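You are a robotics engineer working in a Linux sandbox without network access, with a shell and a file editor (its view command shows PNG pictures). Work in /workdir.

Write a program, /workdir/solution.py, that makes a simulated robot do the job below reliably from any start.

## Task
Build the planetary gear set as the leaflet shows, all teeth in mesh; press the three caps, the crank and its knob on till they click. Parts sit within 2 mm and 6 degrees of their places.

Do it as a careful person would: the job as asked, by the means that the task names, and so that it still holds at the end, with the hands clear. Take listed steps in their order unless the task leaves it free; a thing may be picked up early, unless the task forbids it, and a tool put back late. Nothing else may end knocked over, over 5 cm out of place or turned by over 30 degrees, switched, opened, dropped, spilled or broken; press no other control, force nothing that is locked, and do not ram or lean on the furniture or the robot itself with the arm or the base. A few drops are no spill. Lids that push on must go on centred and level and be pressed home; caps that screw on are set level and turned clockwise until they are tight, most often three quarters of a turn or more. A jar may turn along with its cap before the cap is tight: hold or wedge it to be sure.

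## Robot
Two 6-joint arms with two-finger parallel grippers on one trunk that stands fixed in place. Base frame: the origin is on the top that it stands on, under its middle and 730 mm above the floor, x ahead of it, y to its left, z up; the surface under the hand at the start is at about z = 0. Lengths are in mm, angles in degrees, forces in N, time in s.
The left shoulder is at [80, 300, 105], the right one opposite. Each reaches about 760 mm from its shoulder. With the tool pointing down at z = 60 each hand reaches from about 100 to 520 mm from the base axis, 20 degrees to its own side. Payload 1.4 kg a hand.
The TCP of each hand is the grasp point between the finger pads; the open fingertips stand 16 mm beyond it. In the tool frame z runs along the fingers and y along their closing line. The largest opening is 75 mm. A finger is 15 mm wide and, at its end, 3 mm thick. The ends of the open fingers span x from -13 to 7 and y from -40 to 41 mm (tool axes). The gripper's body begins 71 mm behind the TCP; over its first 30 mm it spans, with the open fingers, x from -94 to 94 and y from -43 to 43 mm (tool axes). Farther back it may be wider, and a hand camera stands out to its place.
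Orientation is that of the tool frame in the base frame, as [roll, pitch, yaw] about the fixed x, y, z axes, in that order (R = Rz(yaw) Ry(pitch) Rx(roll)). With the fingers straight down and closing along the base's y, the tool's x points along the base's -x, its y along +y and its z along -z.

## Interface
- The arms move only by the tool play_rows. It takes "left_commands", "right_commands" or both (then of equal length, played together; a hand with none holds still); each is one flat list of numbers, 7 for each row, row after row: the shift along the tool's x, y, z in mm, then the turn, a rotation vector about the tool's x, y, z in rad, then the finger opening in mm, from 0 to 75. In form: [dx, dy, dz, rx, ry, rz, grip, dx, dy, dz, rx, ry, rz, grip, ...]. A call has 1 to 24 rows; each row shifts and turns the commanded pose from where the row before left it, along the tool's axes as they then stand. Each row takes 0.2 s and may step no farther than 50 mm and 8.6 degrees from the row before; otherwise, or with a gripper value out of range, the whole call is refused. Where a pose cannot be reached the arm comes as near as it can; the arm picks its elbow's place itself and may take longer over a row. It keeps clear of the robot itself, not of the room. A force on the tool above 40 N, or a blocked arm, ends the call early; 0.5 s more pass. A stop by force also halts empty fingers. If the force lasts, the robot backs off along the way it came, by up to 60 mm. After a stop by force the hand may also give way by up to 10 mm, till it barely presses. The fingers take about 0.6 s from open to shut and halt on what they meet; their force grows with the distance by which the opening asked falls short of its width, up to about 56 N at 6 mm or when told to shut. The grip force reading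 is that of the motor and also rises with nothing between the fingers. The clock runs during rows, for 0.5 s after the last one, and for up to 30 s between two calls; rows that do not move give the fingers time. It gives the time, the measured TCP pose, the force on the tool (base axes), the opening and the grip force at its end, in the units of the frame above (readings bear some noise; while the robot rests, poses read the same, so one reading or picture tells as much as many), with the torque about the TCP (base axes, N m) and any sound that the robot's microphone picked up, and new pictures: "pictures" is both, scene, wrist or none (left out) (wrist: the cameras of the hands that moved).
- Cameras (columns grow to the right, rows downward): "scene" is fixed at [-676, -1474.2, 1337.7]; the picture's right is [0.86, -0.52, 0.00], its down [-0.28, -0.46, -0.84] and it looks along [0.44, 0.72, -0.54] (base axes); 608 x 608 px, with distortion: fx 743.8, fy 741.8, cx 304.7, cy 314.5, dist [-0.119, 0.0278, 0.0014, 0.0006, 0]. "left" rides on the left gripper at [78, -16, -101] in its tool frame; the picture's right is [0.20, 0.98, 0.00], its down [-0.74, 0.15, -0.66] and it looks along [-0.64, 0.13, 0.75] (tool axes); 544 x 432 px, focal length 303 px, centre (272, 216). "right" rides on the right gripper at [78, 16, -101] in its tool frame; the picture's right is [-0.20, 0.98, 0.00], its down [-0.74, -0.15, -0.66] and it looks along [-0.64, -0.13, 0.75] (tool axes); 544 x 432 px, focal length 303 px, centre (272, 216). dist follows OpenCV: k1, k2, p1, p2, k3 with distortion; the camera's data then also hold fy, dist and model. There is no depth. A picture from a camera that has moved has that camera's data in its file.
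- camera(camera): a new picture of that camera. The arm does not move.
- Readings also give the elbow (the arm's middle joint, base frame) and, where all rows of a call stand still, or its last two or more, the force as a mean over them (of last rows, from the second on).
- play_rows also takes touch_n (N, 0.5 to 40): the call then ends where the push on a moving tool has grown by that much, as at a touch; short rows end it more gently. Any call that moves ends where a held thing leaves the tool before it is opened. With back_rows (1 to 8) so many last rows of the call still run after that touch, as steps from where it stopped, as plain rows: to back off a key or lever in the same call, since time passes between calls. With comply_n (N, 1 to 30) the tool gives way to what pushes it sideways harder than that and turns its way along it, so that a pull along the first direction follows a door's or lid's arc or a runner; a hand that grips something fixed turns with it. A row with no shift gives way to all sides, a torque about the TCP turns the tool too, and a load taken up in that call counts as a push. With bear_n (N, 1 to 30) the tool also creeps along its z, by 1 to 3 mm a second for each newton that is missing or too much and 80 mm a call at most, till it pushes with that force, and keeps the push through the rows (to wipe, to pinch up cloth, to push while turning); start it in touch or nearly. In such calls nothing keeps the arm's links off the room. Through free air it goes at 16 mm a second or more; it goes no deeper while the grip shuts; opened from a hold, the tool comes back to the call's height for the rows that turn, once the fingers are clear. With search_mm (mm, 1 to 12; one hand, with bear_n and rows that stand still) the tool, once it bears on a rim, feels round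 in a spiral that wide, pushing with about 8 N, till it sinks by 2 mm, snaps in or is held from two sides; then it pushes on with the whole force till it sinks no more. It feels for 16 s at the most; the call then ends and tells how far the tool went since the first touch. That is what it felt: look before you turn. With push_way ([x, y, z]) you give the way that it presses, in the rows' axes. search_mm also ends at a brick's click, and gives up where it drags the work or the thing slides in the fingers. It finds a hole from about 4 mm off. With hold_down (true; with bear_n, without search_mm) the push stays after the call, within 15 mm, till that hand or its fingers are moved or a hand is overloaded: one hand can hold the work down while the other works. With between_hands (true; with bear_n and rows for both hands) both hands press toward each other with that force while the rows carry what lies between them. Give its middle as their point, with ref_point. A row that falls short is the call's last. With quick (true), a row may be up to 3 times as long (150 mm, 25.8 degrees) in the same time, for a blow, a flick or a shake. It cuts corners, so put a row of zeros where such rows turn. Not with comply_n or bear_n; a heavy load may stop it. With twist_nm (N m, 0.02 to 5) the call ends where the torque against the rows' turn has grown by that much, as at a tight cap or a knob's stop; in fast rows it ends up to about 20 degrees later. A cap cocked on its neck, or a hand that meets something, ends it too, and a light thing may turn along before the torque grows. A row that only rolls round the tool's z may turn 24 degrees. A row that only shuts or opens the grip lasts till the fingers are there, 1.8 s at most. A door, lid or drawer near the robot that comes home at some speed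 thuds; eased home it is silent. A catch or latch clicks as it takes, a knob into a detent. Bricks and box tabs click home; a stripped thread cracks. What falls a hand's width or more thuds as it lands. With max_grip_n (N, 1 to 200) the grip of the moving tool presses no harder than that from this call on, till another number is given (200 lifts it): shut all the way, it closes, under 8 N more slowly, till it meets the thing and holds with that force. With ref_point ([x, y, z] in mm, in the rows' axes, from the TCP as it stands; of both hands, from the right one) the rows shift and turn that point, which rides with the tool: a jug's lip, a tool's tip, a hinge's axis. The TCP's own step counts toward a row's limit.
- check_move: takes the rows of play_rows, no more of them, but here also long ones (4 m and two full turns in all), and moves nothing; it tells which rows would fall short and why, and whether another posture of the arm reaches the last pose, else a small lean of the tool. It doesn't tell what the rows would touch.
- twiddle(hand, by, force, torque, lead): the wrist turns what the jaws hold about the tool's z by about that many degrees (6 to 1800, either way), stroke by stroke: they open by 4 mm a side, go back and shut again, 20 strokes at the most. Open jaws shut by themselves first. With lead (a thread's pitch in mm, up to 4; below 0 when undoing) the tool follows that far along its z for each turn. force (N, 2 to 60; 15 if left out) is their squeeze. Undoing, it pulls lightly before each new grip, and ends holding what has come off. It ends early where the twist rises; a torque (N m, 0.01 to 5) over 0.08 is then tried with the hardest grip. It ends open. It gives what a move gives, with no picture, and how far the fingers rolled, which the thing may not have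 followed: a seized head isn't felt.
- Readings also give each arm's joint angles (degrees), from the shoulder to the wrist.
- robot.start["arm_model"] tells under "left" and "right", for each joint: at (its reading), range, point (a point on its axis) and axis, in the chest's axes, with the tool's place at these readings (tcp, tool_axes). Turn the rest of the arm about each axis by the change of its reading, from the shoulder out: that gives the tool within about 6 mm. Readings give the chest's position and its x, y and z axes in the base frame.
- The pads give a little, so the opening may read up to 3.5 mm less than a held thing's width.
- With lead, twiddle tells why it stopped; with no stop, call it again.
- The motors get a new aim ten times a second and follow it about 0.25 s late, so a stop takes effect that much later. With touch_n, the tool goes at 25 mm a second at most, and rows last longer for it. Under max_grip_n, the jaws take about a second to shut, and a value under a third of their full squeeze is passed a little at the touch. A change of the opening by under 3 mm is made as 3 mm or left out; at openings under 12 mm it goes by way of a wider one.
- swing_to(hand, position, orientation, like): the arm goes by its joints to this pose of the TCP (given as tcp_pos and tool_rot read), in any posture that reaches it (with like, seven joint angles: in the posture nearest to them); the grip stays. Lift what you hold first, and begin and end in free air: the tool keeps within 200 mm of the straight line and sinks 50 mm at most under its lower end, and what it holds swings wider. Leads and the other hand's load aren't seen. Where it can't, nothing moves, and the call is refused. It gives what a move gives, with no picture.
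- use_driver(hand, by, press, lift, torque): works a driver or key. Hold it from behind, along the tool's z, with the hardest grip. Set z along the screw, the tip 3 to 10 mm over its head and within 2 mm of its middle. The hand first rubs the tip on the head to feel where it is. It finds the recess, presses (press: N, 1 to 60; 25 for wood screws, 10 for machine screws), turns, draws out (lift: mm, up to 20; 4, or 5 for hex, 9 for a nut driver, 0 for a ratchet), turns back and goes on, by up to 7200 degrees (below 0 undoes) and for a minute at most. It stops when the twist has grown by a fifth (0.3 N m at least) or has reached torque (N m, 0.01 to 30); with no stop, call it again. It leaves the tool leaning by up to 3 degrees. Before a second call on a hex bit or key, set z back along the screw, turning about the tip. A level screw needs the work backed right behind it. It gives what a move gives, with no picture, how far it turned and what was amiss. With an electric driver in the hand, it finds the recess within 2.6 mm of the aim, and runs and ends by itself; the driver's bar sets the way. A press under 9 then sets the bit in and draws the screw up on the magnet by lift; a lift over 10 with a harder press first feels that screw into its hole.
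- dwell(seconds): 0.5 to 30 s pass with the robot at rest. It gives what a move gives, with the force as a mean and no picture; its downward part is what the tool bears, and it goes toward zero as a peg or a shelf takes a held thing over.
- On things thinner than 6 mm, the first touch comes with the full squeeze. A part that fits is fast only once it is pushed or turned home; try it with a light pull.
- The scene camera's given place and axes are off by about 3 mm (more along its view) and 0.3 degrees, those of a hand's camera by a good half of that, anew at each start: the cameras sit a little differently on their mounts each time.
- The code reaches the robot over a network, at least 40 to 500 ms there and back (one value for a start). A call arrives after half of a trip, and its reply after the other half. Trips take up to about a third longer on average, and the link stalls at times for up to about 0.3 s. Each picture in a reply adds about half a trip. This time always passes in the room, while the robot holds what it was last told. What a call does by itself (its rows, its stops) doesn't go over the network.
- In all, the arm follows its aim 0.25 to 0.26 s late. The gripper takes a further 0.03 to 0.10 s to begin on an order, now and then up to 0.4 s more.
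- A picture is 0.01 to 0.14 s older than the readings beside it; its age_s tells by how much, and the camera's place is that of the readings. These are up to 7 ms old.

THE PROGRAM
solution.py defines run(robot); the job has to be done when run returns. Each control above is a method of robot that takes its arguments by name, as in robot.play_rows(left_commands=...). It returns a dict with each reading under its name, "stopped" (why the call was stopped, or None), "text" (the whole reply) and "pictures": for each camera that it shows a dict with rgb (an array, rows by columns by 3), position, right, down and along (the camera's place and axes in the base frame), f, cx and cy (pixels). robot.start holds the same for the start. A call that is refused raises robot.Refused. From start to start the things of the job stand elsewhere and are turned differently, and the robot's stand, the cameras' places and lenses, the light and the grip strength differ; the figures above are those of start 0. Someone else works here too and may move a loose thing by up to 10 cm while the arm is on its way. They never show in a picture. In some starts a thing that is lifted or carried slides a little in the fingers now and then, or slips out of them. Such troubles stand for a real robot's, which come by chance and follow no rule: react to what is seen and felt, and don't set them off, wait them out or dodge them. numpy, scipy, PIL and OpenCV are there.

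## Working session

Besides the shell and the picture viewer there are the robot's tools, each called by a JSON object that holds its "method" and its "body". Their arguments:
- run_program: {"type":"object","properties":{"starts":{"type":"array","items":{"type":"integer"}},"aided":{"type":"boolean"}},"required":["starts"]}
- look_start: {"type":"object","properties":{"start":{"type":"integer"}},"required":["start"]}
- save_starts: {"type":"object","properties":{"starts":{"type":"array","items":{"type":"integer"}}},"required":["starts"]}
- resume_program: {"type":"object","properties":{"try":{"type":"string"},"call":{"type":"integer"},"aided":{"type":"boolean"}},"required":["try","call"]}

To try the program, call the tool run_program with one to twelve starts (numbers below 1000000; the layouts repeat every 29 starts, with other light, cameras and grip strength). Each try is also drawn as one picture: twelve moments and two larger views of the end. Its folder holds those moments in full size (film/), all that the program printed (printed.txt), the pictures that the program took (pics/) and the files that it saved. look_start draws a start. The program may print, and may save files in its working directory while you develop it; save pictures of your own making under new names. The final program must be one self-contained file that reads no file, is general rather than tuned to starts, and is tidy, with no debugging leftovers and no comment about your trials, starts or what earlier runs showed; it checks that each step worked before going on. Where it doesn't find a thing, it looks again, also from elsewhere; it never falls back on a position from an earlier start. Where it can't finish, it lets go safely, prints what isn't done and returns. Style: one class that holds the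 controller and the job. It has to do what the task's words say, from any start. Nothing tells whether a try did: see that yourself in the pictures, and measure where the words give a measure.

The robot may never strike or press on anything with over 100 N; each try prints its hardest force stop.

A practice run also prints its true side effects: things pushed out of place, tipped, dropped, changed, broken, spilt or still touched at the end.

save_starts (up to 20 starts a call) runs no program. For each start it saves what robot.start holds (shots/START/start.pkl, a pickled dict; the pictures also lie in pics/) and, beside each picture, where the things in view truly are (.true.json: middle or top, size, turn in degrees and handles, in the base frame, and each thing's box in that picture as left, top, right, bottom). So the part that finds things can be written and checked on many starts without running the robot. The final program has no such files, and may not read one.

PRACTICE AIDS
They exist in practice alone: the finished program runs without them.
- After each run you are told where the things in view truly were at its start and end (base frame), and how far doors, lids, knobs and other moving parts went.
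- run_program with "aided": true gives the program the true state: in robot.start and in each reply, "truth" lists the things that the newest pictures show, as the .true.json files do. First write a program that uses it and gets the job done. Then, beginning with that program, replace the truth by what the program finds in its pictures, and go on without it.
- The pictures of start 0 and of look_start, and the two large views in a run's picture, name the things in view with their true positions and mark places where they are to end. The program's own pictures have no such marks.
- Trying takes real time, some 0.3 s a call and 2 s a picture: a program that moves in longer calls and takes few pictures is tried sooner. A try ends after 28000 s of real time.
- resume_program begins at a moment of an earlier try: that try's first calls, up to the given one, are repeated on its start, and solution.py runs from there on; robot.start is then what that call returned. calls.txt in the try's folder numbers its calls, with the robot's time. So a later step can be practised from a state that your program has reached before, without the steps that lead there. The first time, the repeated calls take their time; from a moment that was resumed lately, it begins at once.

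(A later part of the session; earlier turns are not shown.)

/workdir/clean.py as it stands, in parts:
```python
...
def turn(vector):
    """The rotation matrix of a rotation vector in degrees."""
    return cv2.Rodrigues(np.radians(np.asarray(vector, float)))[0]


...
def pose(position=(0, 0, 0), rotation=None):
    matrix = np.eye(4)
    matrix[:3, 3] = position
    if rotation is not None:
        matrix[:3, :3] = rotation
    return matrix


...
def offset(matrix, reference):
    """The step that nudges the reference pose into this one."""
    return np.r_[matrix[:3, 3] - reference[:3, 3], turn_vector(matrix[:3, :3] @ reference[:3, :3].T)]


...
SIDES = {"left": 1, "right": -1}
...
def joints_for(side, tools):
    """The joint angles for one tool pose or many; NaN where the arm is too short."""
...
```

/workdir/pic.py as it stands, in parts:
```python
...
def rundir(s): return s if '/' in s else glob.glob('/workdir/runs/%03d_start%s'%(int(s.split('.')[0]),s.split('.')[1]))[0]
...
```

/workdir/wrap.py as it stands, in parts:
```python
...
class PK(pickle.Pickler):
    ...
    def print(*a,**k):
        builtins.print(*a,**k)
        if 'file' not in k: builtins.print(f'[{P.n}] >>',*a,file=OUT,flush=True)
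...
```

View /workdir/v/a.png

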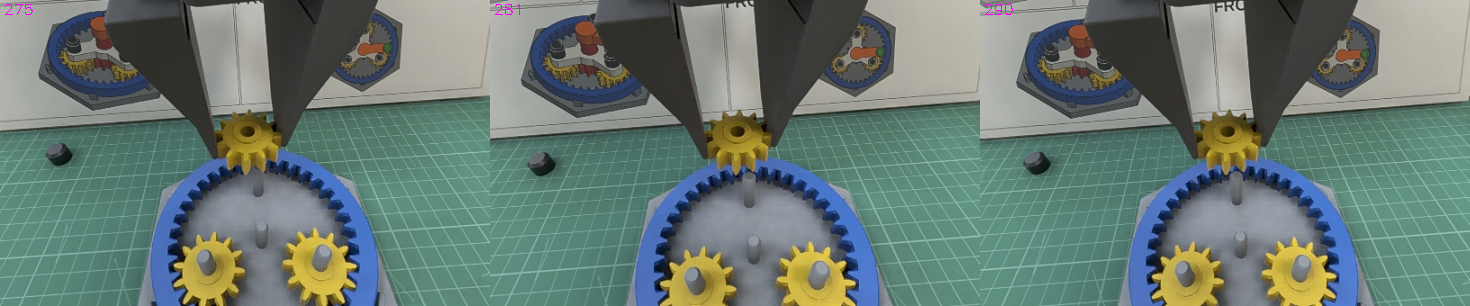

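```bash
cd /workdir && python - <<'EOF'
import pickle,numpy as np
np.set_printoptions(precision=1,suppress=True)
L=pickle.load(open('/workdir/runs/030_start63/log.pkl','rb'))
for i in list(range(272,297))+list(range(354,375)):
    e=L[i]
    if e['_name']=='camera': continue
    n=len(e['_args'].get('right_commands',[]))//7
    print(i,e['_name'][:4],n,e['clock'],e['right_tcp_pos'],np.array(e['right_joint angles'])[[0,1,3,4,5,6]],e['right_wrist_force'],e.get('right_mean force',''))
EOF
```

```text
272 play 24 452.9 [421.0, -13.5, 81.0] [36.4 46.5 48.5 75.8 91.4 27.4] [7.2, 5.2, 3.0] 
273 play 8 455.1 [451.1, -15.7, 75.0] [34.  53.8 36.6 79.3 91.3 28.7] [-2.3, -2.1, -1.5] 
274 dwel 0 456.1 [451.1, -15.7, 75.1] [34.  53.8 36.6 79.3 91.3 28.7] [-3.3, -2.1, -2.2] [-2.93, -1.97, -1.32]
276 play 1 457.4 [453.7, -16.6, 73.6] [33.8 54.4 35.9 79.4 91.5 28.7] [2.4, 2.2, 0.3] 
277 play 1 458.2 [460.9, -13.5, 77.0] [33.8 54.9 34.1 78.9 92.1 28.7] [-9.2, -5.5, -3.4] 
278 play 3 459.5 [477.9, -1.9, 80.6] [33.9 57.1 29.5 77.1 92.3 28.9] [6.4, 3.9, -0.7] 
279 play 4 460.9 [458.5, -14.9, 74.7] [33.8 55.  34.5 79.2 91.9 28.7] [5.5, 3.3, 0.5] 
280 dwel 0 462.0 [458.0, -15.1, 73.6] [33.8 55.  34.7 79.2 91.9 28.7] [3.6, 2.3, 0.2] [3.69, 2.67, 0.77]
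282 play 2 463.7 [451.3, -16.3, 72.7] [34.  54.4 36.1 79.7 91.7 28.8] [7.0, 4.2, 0.0] 
283 play 1 464.6 [448.2, -17.9, 73.6] [34.  53.8 37.  79.9 91.4 28.7] [7.3, 3.7, 0.4] 
284 play 1 465.4 [447.3, -20.2, 71.2] [33.9 53.9 37.4 80.  91.5 28.7] [1.1, 0.1, 0.3] 
285 play 1 466.2 [438.1, -25.8, 63.6] [33.9 53.3 40.2 80.4 91.5 28.7] [3.5, 1.7, 0.2] 
286 play 1 466.9 [441.9, -23.2, 69.6] [33.9 52.6 40.1 79.6 91.5 28.7] [-3.3, -3.2, -1.8] 
287 play 2 467.9 [448.6, -19.0, 80.4] [33.9 52.9 37.2 80.  91.4 28.6] [-8.9, -6.0, -4.7] 
288 play 2 469.0 [453.2, -17.2, 79.1] [33.8 53.7 36.  79.7 91.6 28.7] [6.6, 3.6, 0.3] 
289 dwel 0 470.0 [452.4, -16.7, 78.7] [33.9 53.7 36.  79.7 91.6 28.7] [-0.2, -0.2, -0.7] [0.17, -0.17, -1.38]
291 play 1 471.5 [452.0, -15.3, 77.0] [34.  54.  35.8 79.7 91.4 28.5] [-4.1, -3.4, -2.6] 
292 play 1 472.3 [452.9, -15.9, 77.1] [33.9 54.  35.8 79.6 91.5 28.4] [-9.6, -6.9, -5.4] 
293 play 2 473.3 [471.4, -3.5, 85.6] [33.9 55.7 30.9 77.7 91.5 28.4] [-10.6, -6.5, -5.9] 
294 play 4 474.7 [452.8, -14.7, 76.4] [34.  54.2 35.7 79.5 91.4 28.5] [-9.3, -6.8, -4.7] 
295 dwel 0 475.8 [453.2, -14.2, 77.5] [34.  54.1 35.6 79.5 91.4 28.5] [-3.8, -2.3, -3.7] [-4.33, -2.92, -2.91]
354 play 2 530.4 [447.8, -20.4, 82.5] [34.  52.4 37.5 80.1 92.2 29.2] [-4.2, -2.1, -3.2] 
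355 play 3 531.6 [437.8, -26.6, 72.7] [34.  52.  40.5 80.6 92.  29.2] [2.2, 1.1, 0.3] 
356 dwel 0 532.6 [437.7, -26.6, 72.8] [34.  52.  40.5 80.6 92.  29.2] [2.9, 1.5, -0.3] [2.32, 1.64, 0.35]
358 play 2 534.5 [442.0, -22.4, 77.1] [34.1 51.9 39.6 79.9 92.  29.2] [8.9, 5.8, 2.7] 
359 play 1 535.3 [444.8, -22.0, 75.5] [34.  52.  39.8 79.2 92.1 29.2] [7.8, 5.2, 1.5] 
360 play 1 536.0 [444.5, -20.4, 75.4] [34.  52.2 39.5 79.2 91.7 29.2] [-3.0, -2.1, -0.4] 
361 play 1 536.8 [444.4, -20.3, 73.6] [34.  52.3 39.7 79.1 91.7 29.2] [2.0, 1.1, 0.3] 
362 play 1 537.6 [444.7, -20.5, 77.6] [34.1 52.3 38.9 79.7 92.2 29.2] [-4.4, -3.6, -2.3] 
363 play 1 538.3 [443.6, -21.2, 72.3] [34.2 52.4 39.9 79.2 92.1 29.2] [2.8, 2.1, 0.3] 
364 play 1 539.1 [444.6, -19.0, 74.3] [34.3 52.2 39.9 78.8 92.  29.5] [7.6, 4.2, 1.9] 
365 play 1 539.9 [444.2, -20.5, 71.9] [34.1 52.1 40.5 78.6 91.9 29.4] [2.3, 1.3, 0.2] 
366 play 1 540.6 [444.2, -20.5, 73.1] [34.1 52.  40.4 78.7 91.9 29.4] [-0.7, -1.0, -0.4] 
367 play 1 541.4 [446.1, -19.1, 77.5] [34.1 52.2 39.1 79.1 91.9 29.4] [-4.1, -3.0, -1.6] 
368 play 1 542.2 [445.1, -19.5, 72.8] [34.1 52.4 39.8 78.7 92.  29.4] [1.4, 1.7, 1.1] 
369 play 1 542.9 [445.5, -19.9, 73.2] [34.1 52.3 39.9 78.7 91.9 29.4] [0.4, 0.1, -0.2] 
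370 play 1 543.7 [445.6, -21.1, 63.0] [34.  52.1 42.5 76.7 91.9 29.4] [-3.3, -1.3, -0.5] 
371 play 1 544.5 [445.0, -18.3, 65.0] [34.3 51.4 43.5 75.8 92.  29.4] [9.2, 5.2, 2.0] 
372 play 1 545.3 [446.5, -20.5, 65.1] [34.  51.4 43.5 75.9 91.9 29.4] [-6.0, -3.8, -2.2] 
373 play 1 546.1 [446.2, -18.7, 66.8] [34.2 51.3 43.2 76.  92.  29.4] [3.9, 2.0, 0.6] 
374 play 1 546.8 [445.9, -19.8, 65.7] [34.1 51.3 43.3 75.9 91.9 29.3] [5.7, 4.4, 0.8] 
```

```bash
cd /workdir && cat > k14.py <<'EOF'
"true commanded pose vs reading in joint space"
from dbg import *
np.set_printoptions(precision=1,suppress=True,floatmode='fixed')
def track(run,h):
    L=pickle.load(open(rundir(run)+'/log.pkl','rb'))
    rd=lambda e:pose(e[h+'_tcp_pos'],Rotation.from_euler('xyz',e[h+'_tool_rot'],degrees=True).as_matrix())
    c=rd(L[0])
    for i,e in enumerate(L):
        if e.get('_name')=='play_rows' and h+'_commands' in e['_args']:
            R=np.reshape(e['_args'][h+'_commands'],(-1,7))
            for r in R: c=c@pose(r[:3],turn(np.degrees(r[3:6])))
            if e['stopped'] or 'out of reach' in e['text']: c=rd(e)
            yield i,len(R),c,rd(e),e
if __name__=='__main__':
    run,h,a,b=sys.argv[1:5]; s=SIDES[h]
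    for i,n,c,r,e in track(run,h):
        if int(a)<=i<=int(b): print(i,n,'cmd',joints_for(s,c),'read-cmd',joints_for(s,r)-joints_for(s,c),offset(r,c)[:3],e[h+'_wrist_force'])
EOF
python k14.py 30.63 right 262 294
```

```text
262 1 cmd [ 46.4  18.2 102.5  49.9  91.0  21.9] read-cmd [-0.1 -0.2 -0.1  0.1 -0.1  0.1] [0.6 0.2 1.4] [0.3, 0.8, 1.1]
265 2 cmd [ 46.5  19.2 104.6  46.8  91.2  21.8] read-cmd [-0.2 -0.1  0.0 -0.0 -0.2 -0.0] [ 0.7 -0.4  0.5] [2.7, 3.7, 0.0]
268 1 cmd [ 46.5  19.2 104.6  46.8  91.2  21.8] read-cmd [-0.1 -0.0  0.1 -0.0 -0.1  0.0] [-0.1 -0.2 -0.1] [-0.4, -0.7, 0.0]
269 6 cmd [46.4 16.5 97.6 56.5 91.2 21.7] read-cmd [-0.0  0.4  0.1 -0.0 -0.1 -0.1] [-0.5 -0.4 -2.5] [2.1, 1.2, -1.0]
272 24 cmd [36.2 46.9 48.2 76.1 91.4 27.5] read-cmd [ 0.3 -0.4  0.5 -0.4  0.0 -0.1] [-1.0  1.6  1.4] [7.2, 5.2, 3.0]
273 8 cmd [33.8 53.7 36.9 80.6 91.5 28.8] read-cmd [ 0.1  0.0 -0.1 -1.4 -0.1 -0.1] [4.2 4.6 0.3] [-2.3, -2.1, -1.5]
276 1 cmd [33.8 54.8 35.1 82.7 92.0 28.9] read-cmd [ 0.0 -0.3  0.7 -3.2 -0.4 -0.2] [ 8.8  7.2 -0.6] [2.4, 2.2, 0.3]
277 1 cmd [33.9 55.0 34.5 84.0 92.1 28.9] read-cmd [-0.1  0.0 -0.6 -4.9 -0.0 -0.2] [19.1 12.2  2.2] [-9.2, -5.5, -3.4]
278 3 cmd [33.8 56.4 29.5 82.5 92.2 28.7] read-cmd [ 0.1  0.6  0.3 -5.6  0.1  0.1] [18.5 13.2 -4.2] [6.4, 3.9, -0.7]
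279 4 cmd [33.8 54.9 34.4 82.6 91.9 28.8] read-cmd [-0.1  0.2  0.0 -3.3 -0.0 -0.1] [11.9  7.1 -1.2] [5.5, 3.3, 0.5]
282 2 cmd [34.0 53.7 36.9 83.5 91.5 28.8] read-cmd [ 0.0  0.6 -0.7 -3.9  0.1  0.0] [15.4 10.3 -2.4] [7.0, 4.2, 0.0]
283 1 cmd [33.9 53.4 37.6 83.9 91.5 28.7] read-cmd [ 0.1  0.4 -0.5 -4.0 -0.1 -0.0] [14.9 11.0 -1.5] [7.3, 3.7, 0.4]
284 1 cmd [33.9 53.5 37.6 83.9 91.6 28.7] read-cmd [-0.1  0.3 -0.0 -4.0 -0.1 -0.0] [13.9  9.2 -3.2] [1.1, 0.1, 0.3]
285 1 cmd [34.0 52.6 40.7 81.4 91.6 28.7] read-cmd [-0.1  0.6 -0.2 -1.2 -0.1  0.0] [ 4.5  2.8 -4.3] [3.5, 1.7, 0.2]
286 1 cmd [34.0 52.5 40.6 79.7 91.6 28.7] read-cmd [-0.1  0.2 -0.7 -0.0 -0.2  0.0] [2.0 1.1 1.2] [-3.3, -3.2, -1.8]
287 2 cmd [33.9 53.5 36.3 85.7 91.5 28.8] read-cmd [-0.1 -0.5  0.7 -5.7 -0.1 -0.2] [18.6 11.9  0.6] [-8.9, -6.0, -4.7]
288 2 cmd [33.9 54.2 35.2 85.0 91.6 28.8] read-cmd [-0.2 -0.5  0.7 -5.3  0.0  0.0] [18.0 10.3  0.4] [6.6, 3.6, 0.3]
291 1 cmd [34.0 54.3 35.2 86.8 91.5 28.6] read-cmd [-0.0 -0.3  0.7 -7.2 -0.0 -0.1] [23.6 15.7 -1.6] [-4.1, -3.4, -2.6]
292 1 cmd [34.0 54.2 35.2 88.0 91.5 28.6] read-cmd [-0.1 -0.2  0.7 -8.4  0.0 -0.1] [28.5 18.2 -2.5] [-9.6, -6.9, -5.4]
293 2 cmd [34.1 56.1 30.1 88.1 91.4 28.4] read-cmd [ -0.2  -0.4   0.8 -10.4   0.0  -0.0] [35.5 22.3  0.8] [-10.6, -6.5, -5.9]
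294 4 cmd [34.1 53.9 36.2 86.1 91.4 28.5] read-cmd [-0.1  0.1 -0.3 -6.6 -0.0  0.0] [24.6 15.9 -0.6] [-9.3, -6.8, -4.7]
```

```bash
cd /workdir && wc -l src/*.py && cat src/a_geo.py src/b_parts.py
```

```text
   146 src/a_geo.py
   168 src/b_parts.py
   401 src/c_vis.py
    83 src/d_arm.py
   307 src/e_job.py
   325 src/f_see.py
   468 src/g_do.py
  1898 total
"""Builds the planetary gear set of the leaflet with a two-armed robot.

The hand cameras find the parts, calibrate the arms and guide every pick and fit: the outline of a
solid model is matched to the edges in the picture. Poses are 4 x 4 matrices; mm, degrees and N.
"""
import math
from contextlib import suppress
from itertools import accumulate
from types import SimpleNamespace as Record

import cv2
import numpy as np
from scipy import ndimage
from scipy.spatial.transform import Rotation

# ---------------------------------------------------------------- poses


def turn(vector):
    """The rotation matrix of a rotation vector in degrees."""
    return cv2.Rodrigues(np.radians(np.asarray(vector, float)))[0]


def turn_vector(matrix):
    return Rotation.from_matrix(matrix[:3, :3]).as_rotvec(degrees=True)


def pose(position=(0, 0, 0), rotation=None):
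    matrix = np.eye(4)
    matrix[:3, 3] = position
    if rotation is not None:
        matrix[:3, :3] = rotation
    return matrix


def shift(x=0.0, y=0.0, z=0.0):
    return pose((x, y, z))


def spin(axis, degrees):
    """A turn about the x (0), y (1) or z (2) axis."""
    i, j = (axis + 1) % 3, (axis + 2) % 3
    cos, sin = math.cos(math.radians(degrees)), math.sin(math.radians(degrees))
    matrix = np.eye(4)
    matrix[i, i], matrix[i, j], matrix[j, i], matrix[j, j] = cos, -sin, sin, cos
    return matrix


def inverse(matrix):
    return pose(-matrix[:3, :3].T @ matrix[:3, 3], matrix[:3, :3].T)


def apply(matrix, points):
    return np.asarray(points) @ matrix[:3, :3].T + matrix[:3, 3]


def nudged(matrix, step):
    """The pose shifted by step[:3] and turned about its own origin by step[3:]."""
    return pose(matrix[:3, 3] + step[:3], turn(step[3:6]) @ matrix[:3, :3])


def offset(matrix, reference):
    """The step that nudges the reference pose into this one."""
    return np.r_[matrix[:3, 3] - reference[:3, 3], turn_vector(matrix[:3, :3] @ reference[:3, :3].T)]


def heading(matrix):
    return math.degrees(math.atan2(matrix[1, 0], matrix[0, 0]))


def tilt(matrix):
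    return math.degrees(math.acos(np.clip(matrix[2, 2], -1, 1)))


def wrap(angle, period=360.0):
    return (angle + period / 2) % period - period / 2


def ramp(value, low, high):
    return np.clip((value - low) / (high - low), 0, 1)


def unit(vectors):
    return vectors / (np.linalg.norm(vectors, axis=-1, keepdims=True) + 1e-9)


def blurred(information, noise):
    """What is left of an information matrix when noise of this covariance is added."""
    return np.linalg.solve(np.eye(len(noise)) + information @ noise, information)


# ---------------------------------------------------------------- solids


def circle(radius, count=24, x=0.0, y=0.0, start=0.0):
    angles = np.radians(start + np.arange(count) * 360 / count)
    return np.c_[x + radius * np.cos(angles), y + radius * np.sin(angles)]


def box(x0, x1, y0, y1):
    return np.array([[x0, y0], [x1, y0], [x1, y1], [x0, y1]], float)


def repeated(outline, count):
    """An outline repeated all the way round the origin."""
    return np.vstack([np.asarray(outline) @ spin(2, k * 360 / count)[:2, :2].T for k in range(count)])


def mirrored(half):
    """An outline from its half below the x axis."""
    half = np.asarray(half, float)
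    return np.vstack([half, half[::-1] * [1, -1]])


def loft(*levels):
    """A body through (outline, z) levels, from the bottom up; outlines run anticlockwise."""
    return np.array([np.c_[outline, np.full(len(outline), z)] for outline, z in levels])


def lathe(*levels, x=0.0, y=0.0):
    return loft(*[(circle(radius, 24, x, y), z) for radius, z in levels])


def solid(*bodies, spacing=1.5):
    """Faces and edge samples of a solid. A body is a loft, or a list of a loft and its holes."""
    quads, facing, lids, edges = [], [], [], []
    for body in bodies:
        walls = [body] if isinstance(body, np.ndarray) else [body[0]] + [hole[:, ::-1] for hole in body[1:]]
        lids += [[wall[end] for wall in walls] for end in (0, -1)]
        for wall in walls:
            beside = np.roll(wall, -1, axis=1)
            normals = unit(np.cross(beside[1:] - wall[:-1], wall[1:] - beside[:-1]))
            quads.append(np.stack([wall[:-1], beside[:-1], beside[1:], wall[1:]], 2).reshape(-1, 4, 3))
            facing.append(normals.reshape(-1, 3))
            up = np.broadcast_to([0, 0, 1.0], normals[:1].shape)
            stack = np.concatenate([-up, normals, up])
            edges.append(np.stack([wall, beside, stack[:-1], stack[1:]], 2).reshape(-1, 4, 3))
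            edges.append(np.stack([wall[:-1], wall[1:], normals, np.roll(normals, 1, axis=1)], 2).reshape(-1, 4, 3))
    edges = np.concatenate(edges)
    counts = np.maximum(1, np.round(np.linalg.norm(edges[:, 1] - edges[:, 0], axis=1) / spacing)).astype(int)
    share = np.concatenate([(np.arange(count) + 0.5) / count for count in counts])
    start, end, left, right = np.repeat(edges, counts, axis=0).transpose(1, 0, 2)
    return Record(quads=np.concatenate(quads), facing=np.concatenate(facing), lids=lids,
                  points=start + share[:, None] * (end - start), along=unit(end - start), left=left, right=right)


# ---------------------------------------------------------------- the parts
# A part's origin is the middle of its foot, on its main axis; gears have a tooth along x.

PINS = circle(30, 3)
PLATE, GEAR_HEIGHT, CRANK_REACH, GRID_PITCH = 8.0, 10.5, 38.0, 10.0
DOWN = np.diag([-1.0, 1, -1, 1])


def tool_at(x, y, z, yaw, pitch):
    """A tool pose: the fingers point down, or ahead by the pitch; ahead is away from the hand's camera."""
    return shift(x, y, z) @ spin(2, yaw) @ spin(1, -pitch) @ DOWN


def toothed(flank, count):
    """A gear's wall; its teeth have this flank and are thinned toward both faces."""
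    levels = ((0.65, 0), (1, 1), (1, GEAR_HEIGHT - 1), (0.65, GEAR_HEIGHT))
    return loft(*[(repeated(mirrored(np.array(flank) * [1, width]), count), z) for width, z in levels])


def prism(outline, height):
    return loft((outline, 0), (outline, height))


def square(half):
    return box(-half, half, -half, half)


def discs(places, radius, top):
    """Upright posts that fill a part: x, y, the radius of the hollow's middle, half the width, the top."""
    return [(x, y, 0, radius, top) for x, y in places]


def grips(copies, centres, yaws, pitches, depth):
    """The tool poses that hold a part, as an array of symmetric copies by variants."""
    variants = [tool_at(*centre, yaw, pitch) @ shift((15 - depth) / 3, 0, -depth)
                for centre in centres for yaw in yaws for pitch in pitches]
    return np.array([spin(2, 360 * k / copies) @ np.array(variants) for k in range(copies)])


def thumbs(opening, *spots):
    """An opening, and the tool poses that set the lowest corner of the fingertips on one of these spots."""
    return opening, np.array([[tool_at(*spot, yaw, pitch) @ shift(-4.5 * np.sign(pitch), 0, -15)
                               for yaw in range(0, 360, 15) for pitch in (-25, -15, -8, 8, 15, 25, 35)]
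                              for spot in spots])


def lying(radius, length):
    return shift(-length / 2, 0, radius) @ spin(1, 90)


def kind_of_part(name, colour, bodies, period, posts, twins=(), detail=(), rests=(np.eye(4),), holds=(), **handling):
    """What is known of a kind of part.

    period is the turn after which its outline repeats (0: round). twins are poses that have the same
    outline and differ only in the detail. rests are the ways it can lie on the table. holds are pairs
    of a width and the grips that take it; only the first kind will do for fitting the part. Of the
    handling, entry and release are the heights over its seat at which it starts to fit and at which it
    is let go; a part that clicks is pressed home.
    """
    shape = solid(*bodies, spacing=1.5 if period else 0.8)
    middle = (shape.points.min(axis=0) + shape.points.max(axis=0)) / 2 * ([0, 0, 1] if period < 360 else 1)
    if holds:
        handling.update(width=holds[0][0], grips=np.concatenate([tools for _, tools in holds], axis=1),
                        widths=np.concatenate([np.full(tools.shape[1], width) for width, tools in holds]))
    return Record(name=name, colour=colour, shape=shape, middle=middle, period=period, posts=np.array(posts, float),
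                  twins=[np.eye(4), *twins], detail=solid(*detail, spacing=0.7) if detail else None, rests=rests,
                  **handling)


def make_kinds():
    leans = range(-30, 51, 5)
    teeth = toothed([(12.5, -2.15), (15, -1.7), (17, -0.75)], 12)
    pins = [lathe((3.5, PLATE), (3.5, 33.5), (2.1, 36), x=x, y=y) for x, y in PINS]
    lugs = [loft(*[(box(inner, 61, -4, 4) @ spin(2, angle)[:2, :2].T, z) for inner, z in ((56.6, PLATE), (58.6, 13))])
            for angle in range(0, 360, 60)]
    key = loft((square(4), 33.5), (square(4), 39), (square(2.8), 41))
    spoke = mirrored([(11.3, -8), (33, -8), (36.5, -6.3), (38, -2.8)])
    spider = repeated(np.vstack([spoke, circle(13.9, 24)[3:6]]), 3)
    bores = [lathe((8.1, 0), (8.1, 7.6))] + [lathe((3.8, 0), (3.8, 7.6), x=x, y=y) for x, y in PINS]
    lever = mirrored([(0, -7), (42, -7), (45, -5.6), (46.2, -2.8)])
    return (
        kind_of_part("base", "grey", [prism(circle(70, 6), PLATE), *pins, *lugs], 60,
                     discs([(0, 0)], 68, PLATE) + discs(PINS, 3.5, 36) + discs([(0, 0)], 3.5, 28)
                     + discs(circle(58.8, 6), 4.5, 13), twins=[spin(2, 60)], detail=pins),
        kind_of_part("ring gear", "blue",
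                     [[prism(circle(56, 72), GEAR_HEIGHT), toothed([(47.6, -2.1), (43.4, -0.95)], 36)]], 10,
                     [(0, 0, 49.7, 6.3, GEAR_HEIGHT)],
                     holds=[(12.8, spin(2, 5) @ grips(36, [(49.6, 0, 7)], (90, -90), leans, 11))],
                     entry=5, release=0.3, clicks=False, thumbs=thumbs(0, (51.5, 0, GEAR_HEIGHT))),
        kind_of_part("planet gear", "yellow",
                     [[teeth, lathe((3.75, 0), (3.75, GEAR_HEIGHT))],
                      [lathe((7, 10), (7, 12)), lathe((3.75, 10), (3.75, 12))]], 30,
                     discs([(0, 0)], 17, GEAR_HEIGHT) + discs([(0, 0)], 7, 12),
                     holds=[(33.2, grips(12, [(0, 0, 7.5)], (15,), leans, 12))],
                     entry=28, release=7.5, clicks=False, thumbs=thumbs(17, (0, 0, GEAR_HEIGHT))),
        kind_of_part("sun gear", "red", [teeth, lathe((7.3, 10), (7.3, 32.8), (6.6, 33.5)), key], 30,
                     discs([(0, 0)], 17, GEAR_HEIGHT) + discs([(0, 0)], 7.3, 33.5) + discs([(0, 0)], 5.6, 41),
                     twins=[spin(2, 30), spin(2, 60)], detail=[key],
                     holds=[(14.6, grips(12, [(0, 0, 25)], (0, 15), leans, 7))],
                     entry=20, release=0.5, clicks=False, thumbs=thumbs(0, (0, 0, 41))),
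        kind_of_part("planet carrier", "white", [[prism(spider, 7.6), *bores]], 120,
                     discs([(0, 0)], 13.9, 7.6) + discs(np.vstack([PINS, PINS * 0.65]), 8, 7.6),
                     holds=[(16, grips(3, [(24, 0, 5.2), (29, 0, 5.2)], (0, 180), leans, 12))],
                     entry=21, release=0.5, clicks=False, thumbs=thumbs(20, (0, 0, 7.6))),
        kind_of_part("pin cap", "black", [lathe((6.5, 0), (7, 0.5), (7, 10.2), (5.3, 11.9))], 0,
                     discs([(0, 0)], 7, 12), holds=[(14, grips(24, [(0, 0, 7.5)], (0,), leans, 10.5))],
                     entry=6.3, release=0, clicks=True, thumbs=thumbs(0, (0, 0, 11.9))),
        kind_of_part("crank", "orange",
                     [lathe((10, 0), (10, 10.8), (9.4, 11.4)), prism(lever, 9),
                      lathe((2.9, 9), (2.9, 16.3), (1.9, 18), x=CRANK_REACH)], 360,
                     discs([(0, 0)], 10, 11.4) + discs([(x, 0) for x in (12, 21, 30, 39)], 7, 9)
                     + discs([(CRANK_REACH, 0)], 3, 18),
                     holds=[(20, grips(1, [(0, 0, 7)], (-10, 0, 10, 170, 180, 190), leans, 11)),
                            (5.8, grips(1, [(CRANK_REACH, 0, 15)], range(0, 360, 30), range(-20, 31, 10), 12))],
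                     entry=7, release=0, clicks=True, thumbs=thumbs(0, (0, 0, 11.4))),
        kind_of_part("crank knob", "green", [lathe((6.1, 0), (7.5, 1.4), (7.5, 18.6), (6.1, 20))], 0,
                     discs([(0, 0)], 7.5, 20), twins=[shift(z=20) @ spin(1, 180)], rests=(lying(7.5, 20), np.eye(4)),
                     holds=[(15, grips(24, [(0, 0, 14)], (0,), range(-145, 146, 5), 11))],
                     entry=9, release=0, clicks=True, thumbs=thumbs(0, (0, 0, 20))))


BASE, RING, PLANET, SUN, CARRIER, CAP, CRANK, KNOB = KINDS = make_kinds()
GEARING = {CRANK.name: 1, SUN.name: 1, PLANET.name: -1, RING.name: -1 / 3}
STEPS = [RING, PLANET, PLANET, PLANET, SUN, CARRIER, CAP, CAP, CAP, CRANK, KNOB]


def posts_of(kind, place):
    """The posts that fill a part at this pose; one that is not upright gets a row along its axis."""
    if tilt(place) < 10:
        posts = kind.posts.copy()
        posts[:, :2] = apply(place, posts[:, :3] * [1, 1, 0])[:, :2]
        return posts + [0, 0, 0, 0, place[2, 3]]
    radius = np.hypot(*(kind.shape.points - kind.middle)[:, :2].T).max()
    axis = apply(place, kind.middle + np.outer([-0.5, 0, 0.5], [0, 0, kind.middle[2]]))
    return np.array(discs(axis[:, :2], radius, apply(place, kind.shape.points)[:, 2].max()))


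def nearest_copy(kind, place, reference, twins=False):
    """Of the poses that look the same as this one, the one that is turned least from the reference."""
    period = kind.period * (1 if twins or not kind.period else len(kind.twins))
    options = []
    for twin in kind.twins if twins and not kind.period else [np.eye(4)]:
        between = inverse(place @ twin) @ reference
        angle = math.degrees(math.atan2(between[1, 0] - between[0, 1], between[0, 0] + between[1, 1]))
        options.append(place @ twin @ spin(2, angle - wrap(angle, period) if period else angle))
    return max(options, key=lambda option: np.trace(option[:3, :3].T @ reference[:3, :3]))


def at_rest(kind, place):
    """The nearest pose in which a part lies flat on the table."""
    axis = place[:3, 2]
    if abs(axis[2]) > 0.7:
        level = spin(2, heading(place)) @ spin(0, 180 * (axis[2] < 0))
    else:
        level = spin(2, math.degrees(math.atan2(axis[1], axis[0]))) @ spin(1, 90)
    x, y, _ = apply(place, kind.middle) - apply(level, kind.middle)
    return shift(x, y, -apply(level, kind.shape.points)[:, 2].min()) @ level


def copies(kind, place):
    """All poses in which a part does the same as in this one."""
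    return np.array([place @ spin(2, 360 * k / len(kind.grips)) for k in range(len(kind.grips))])


def middle_of(part):
    return apply(part.pose, part.kind.middle)
```

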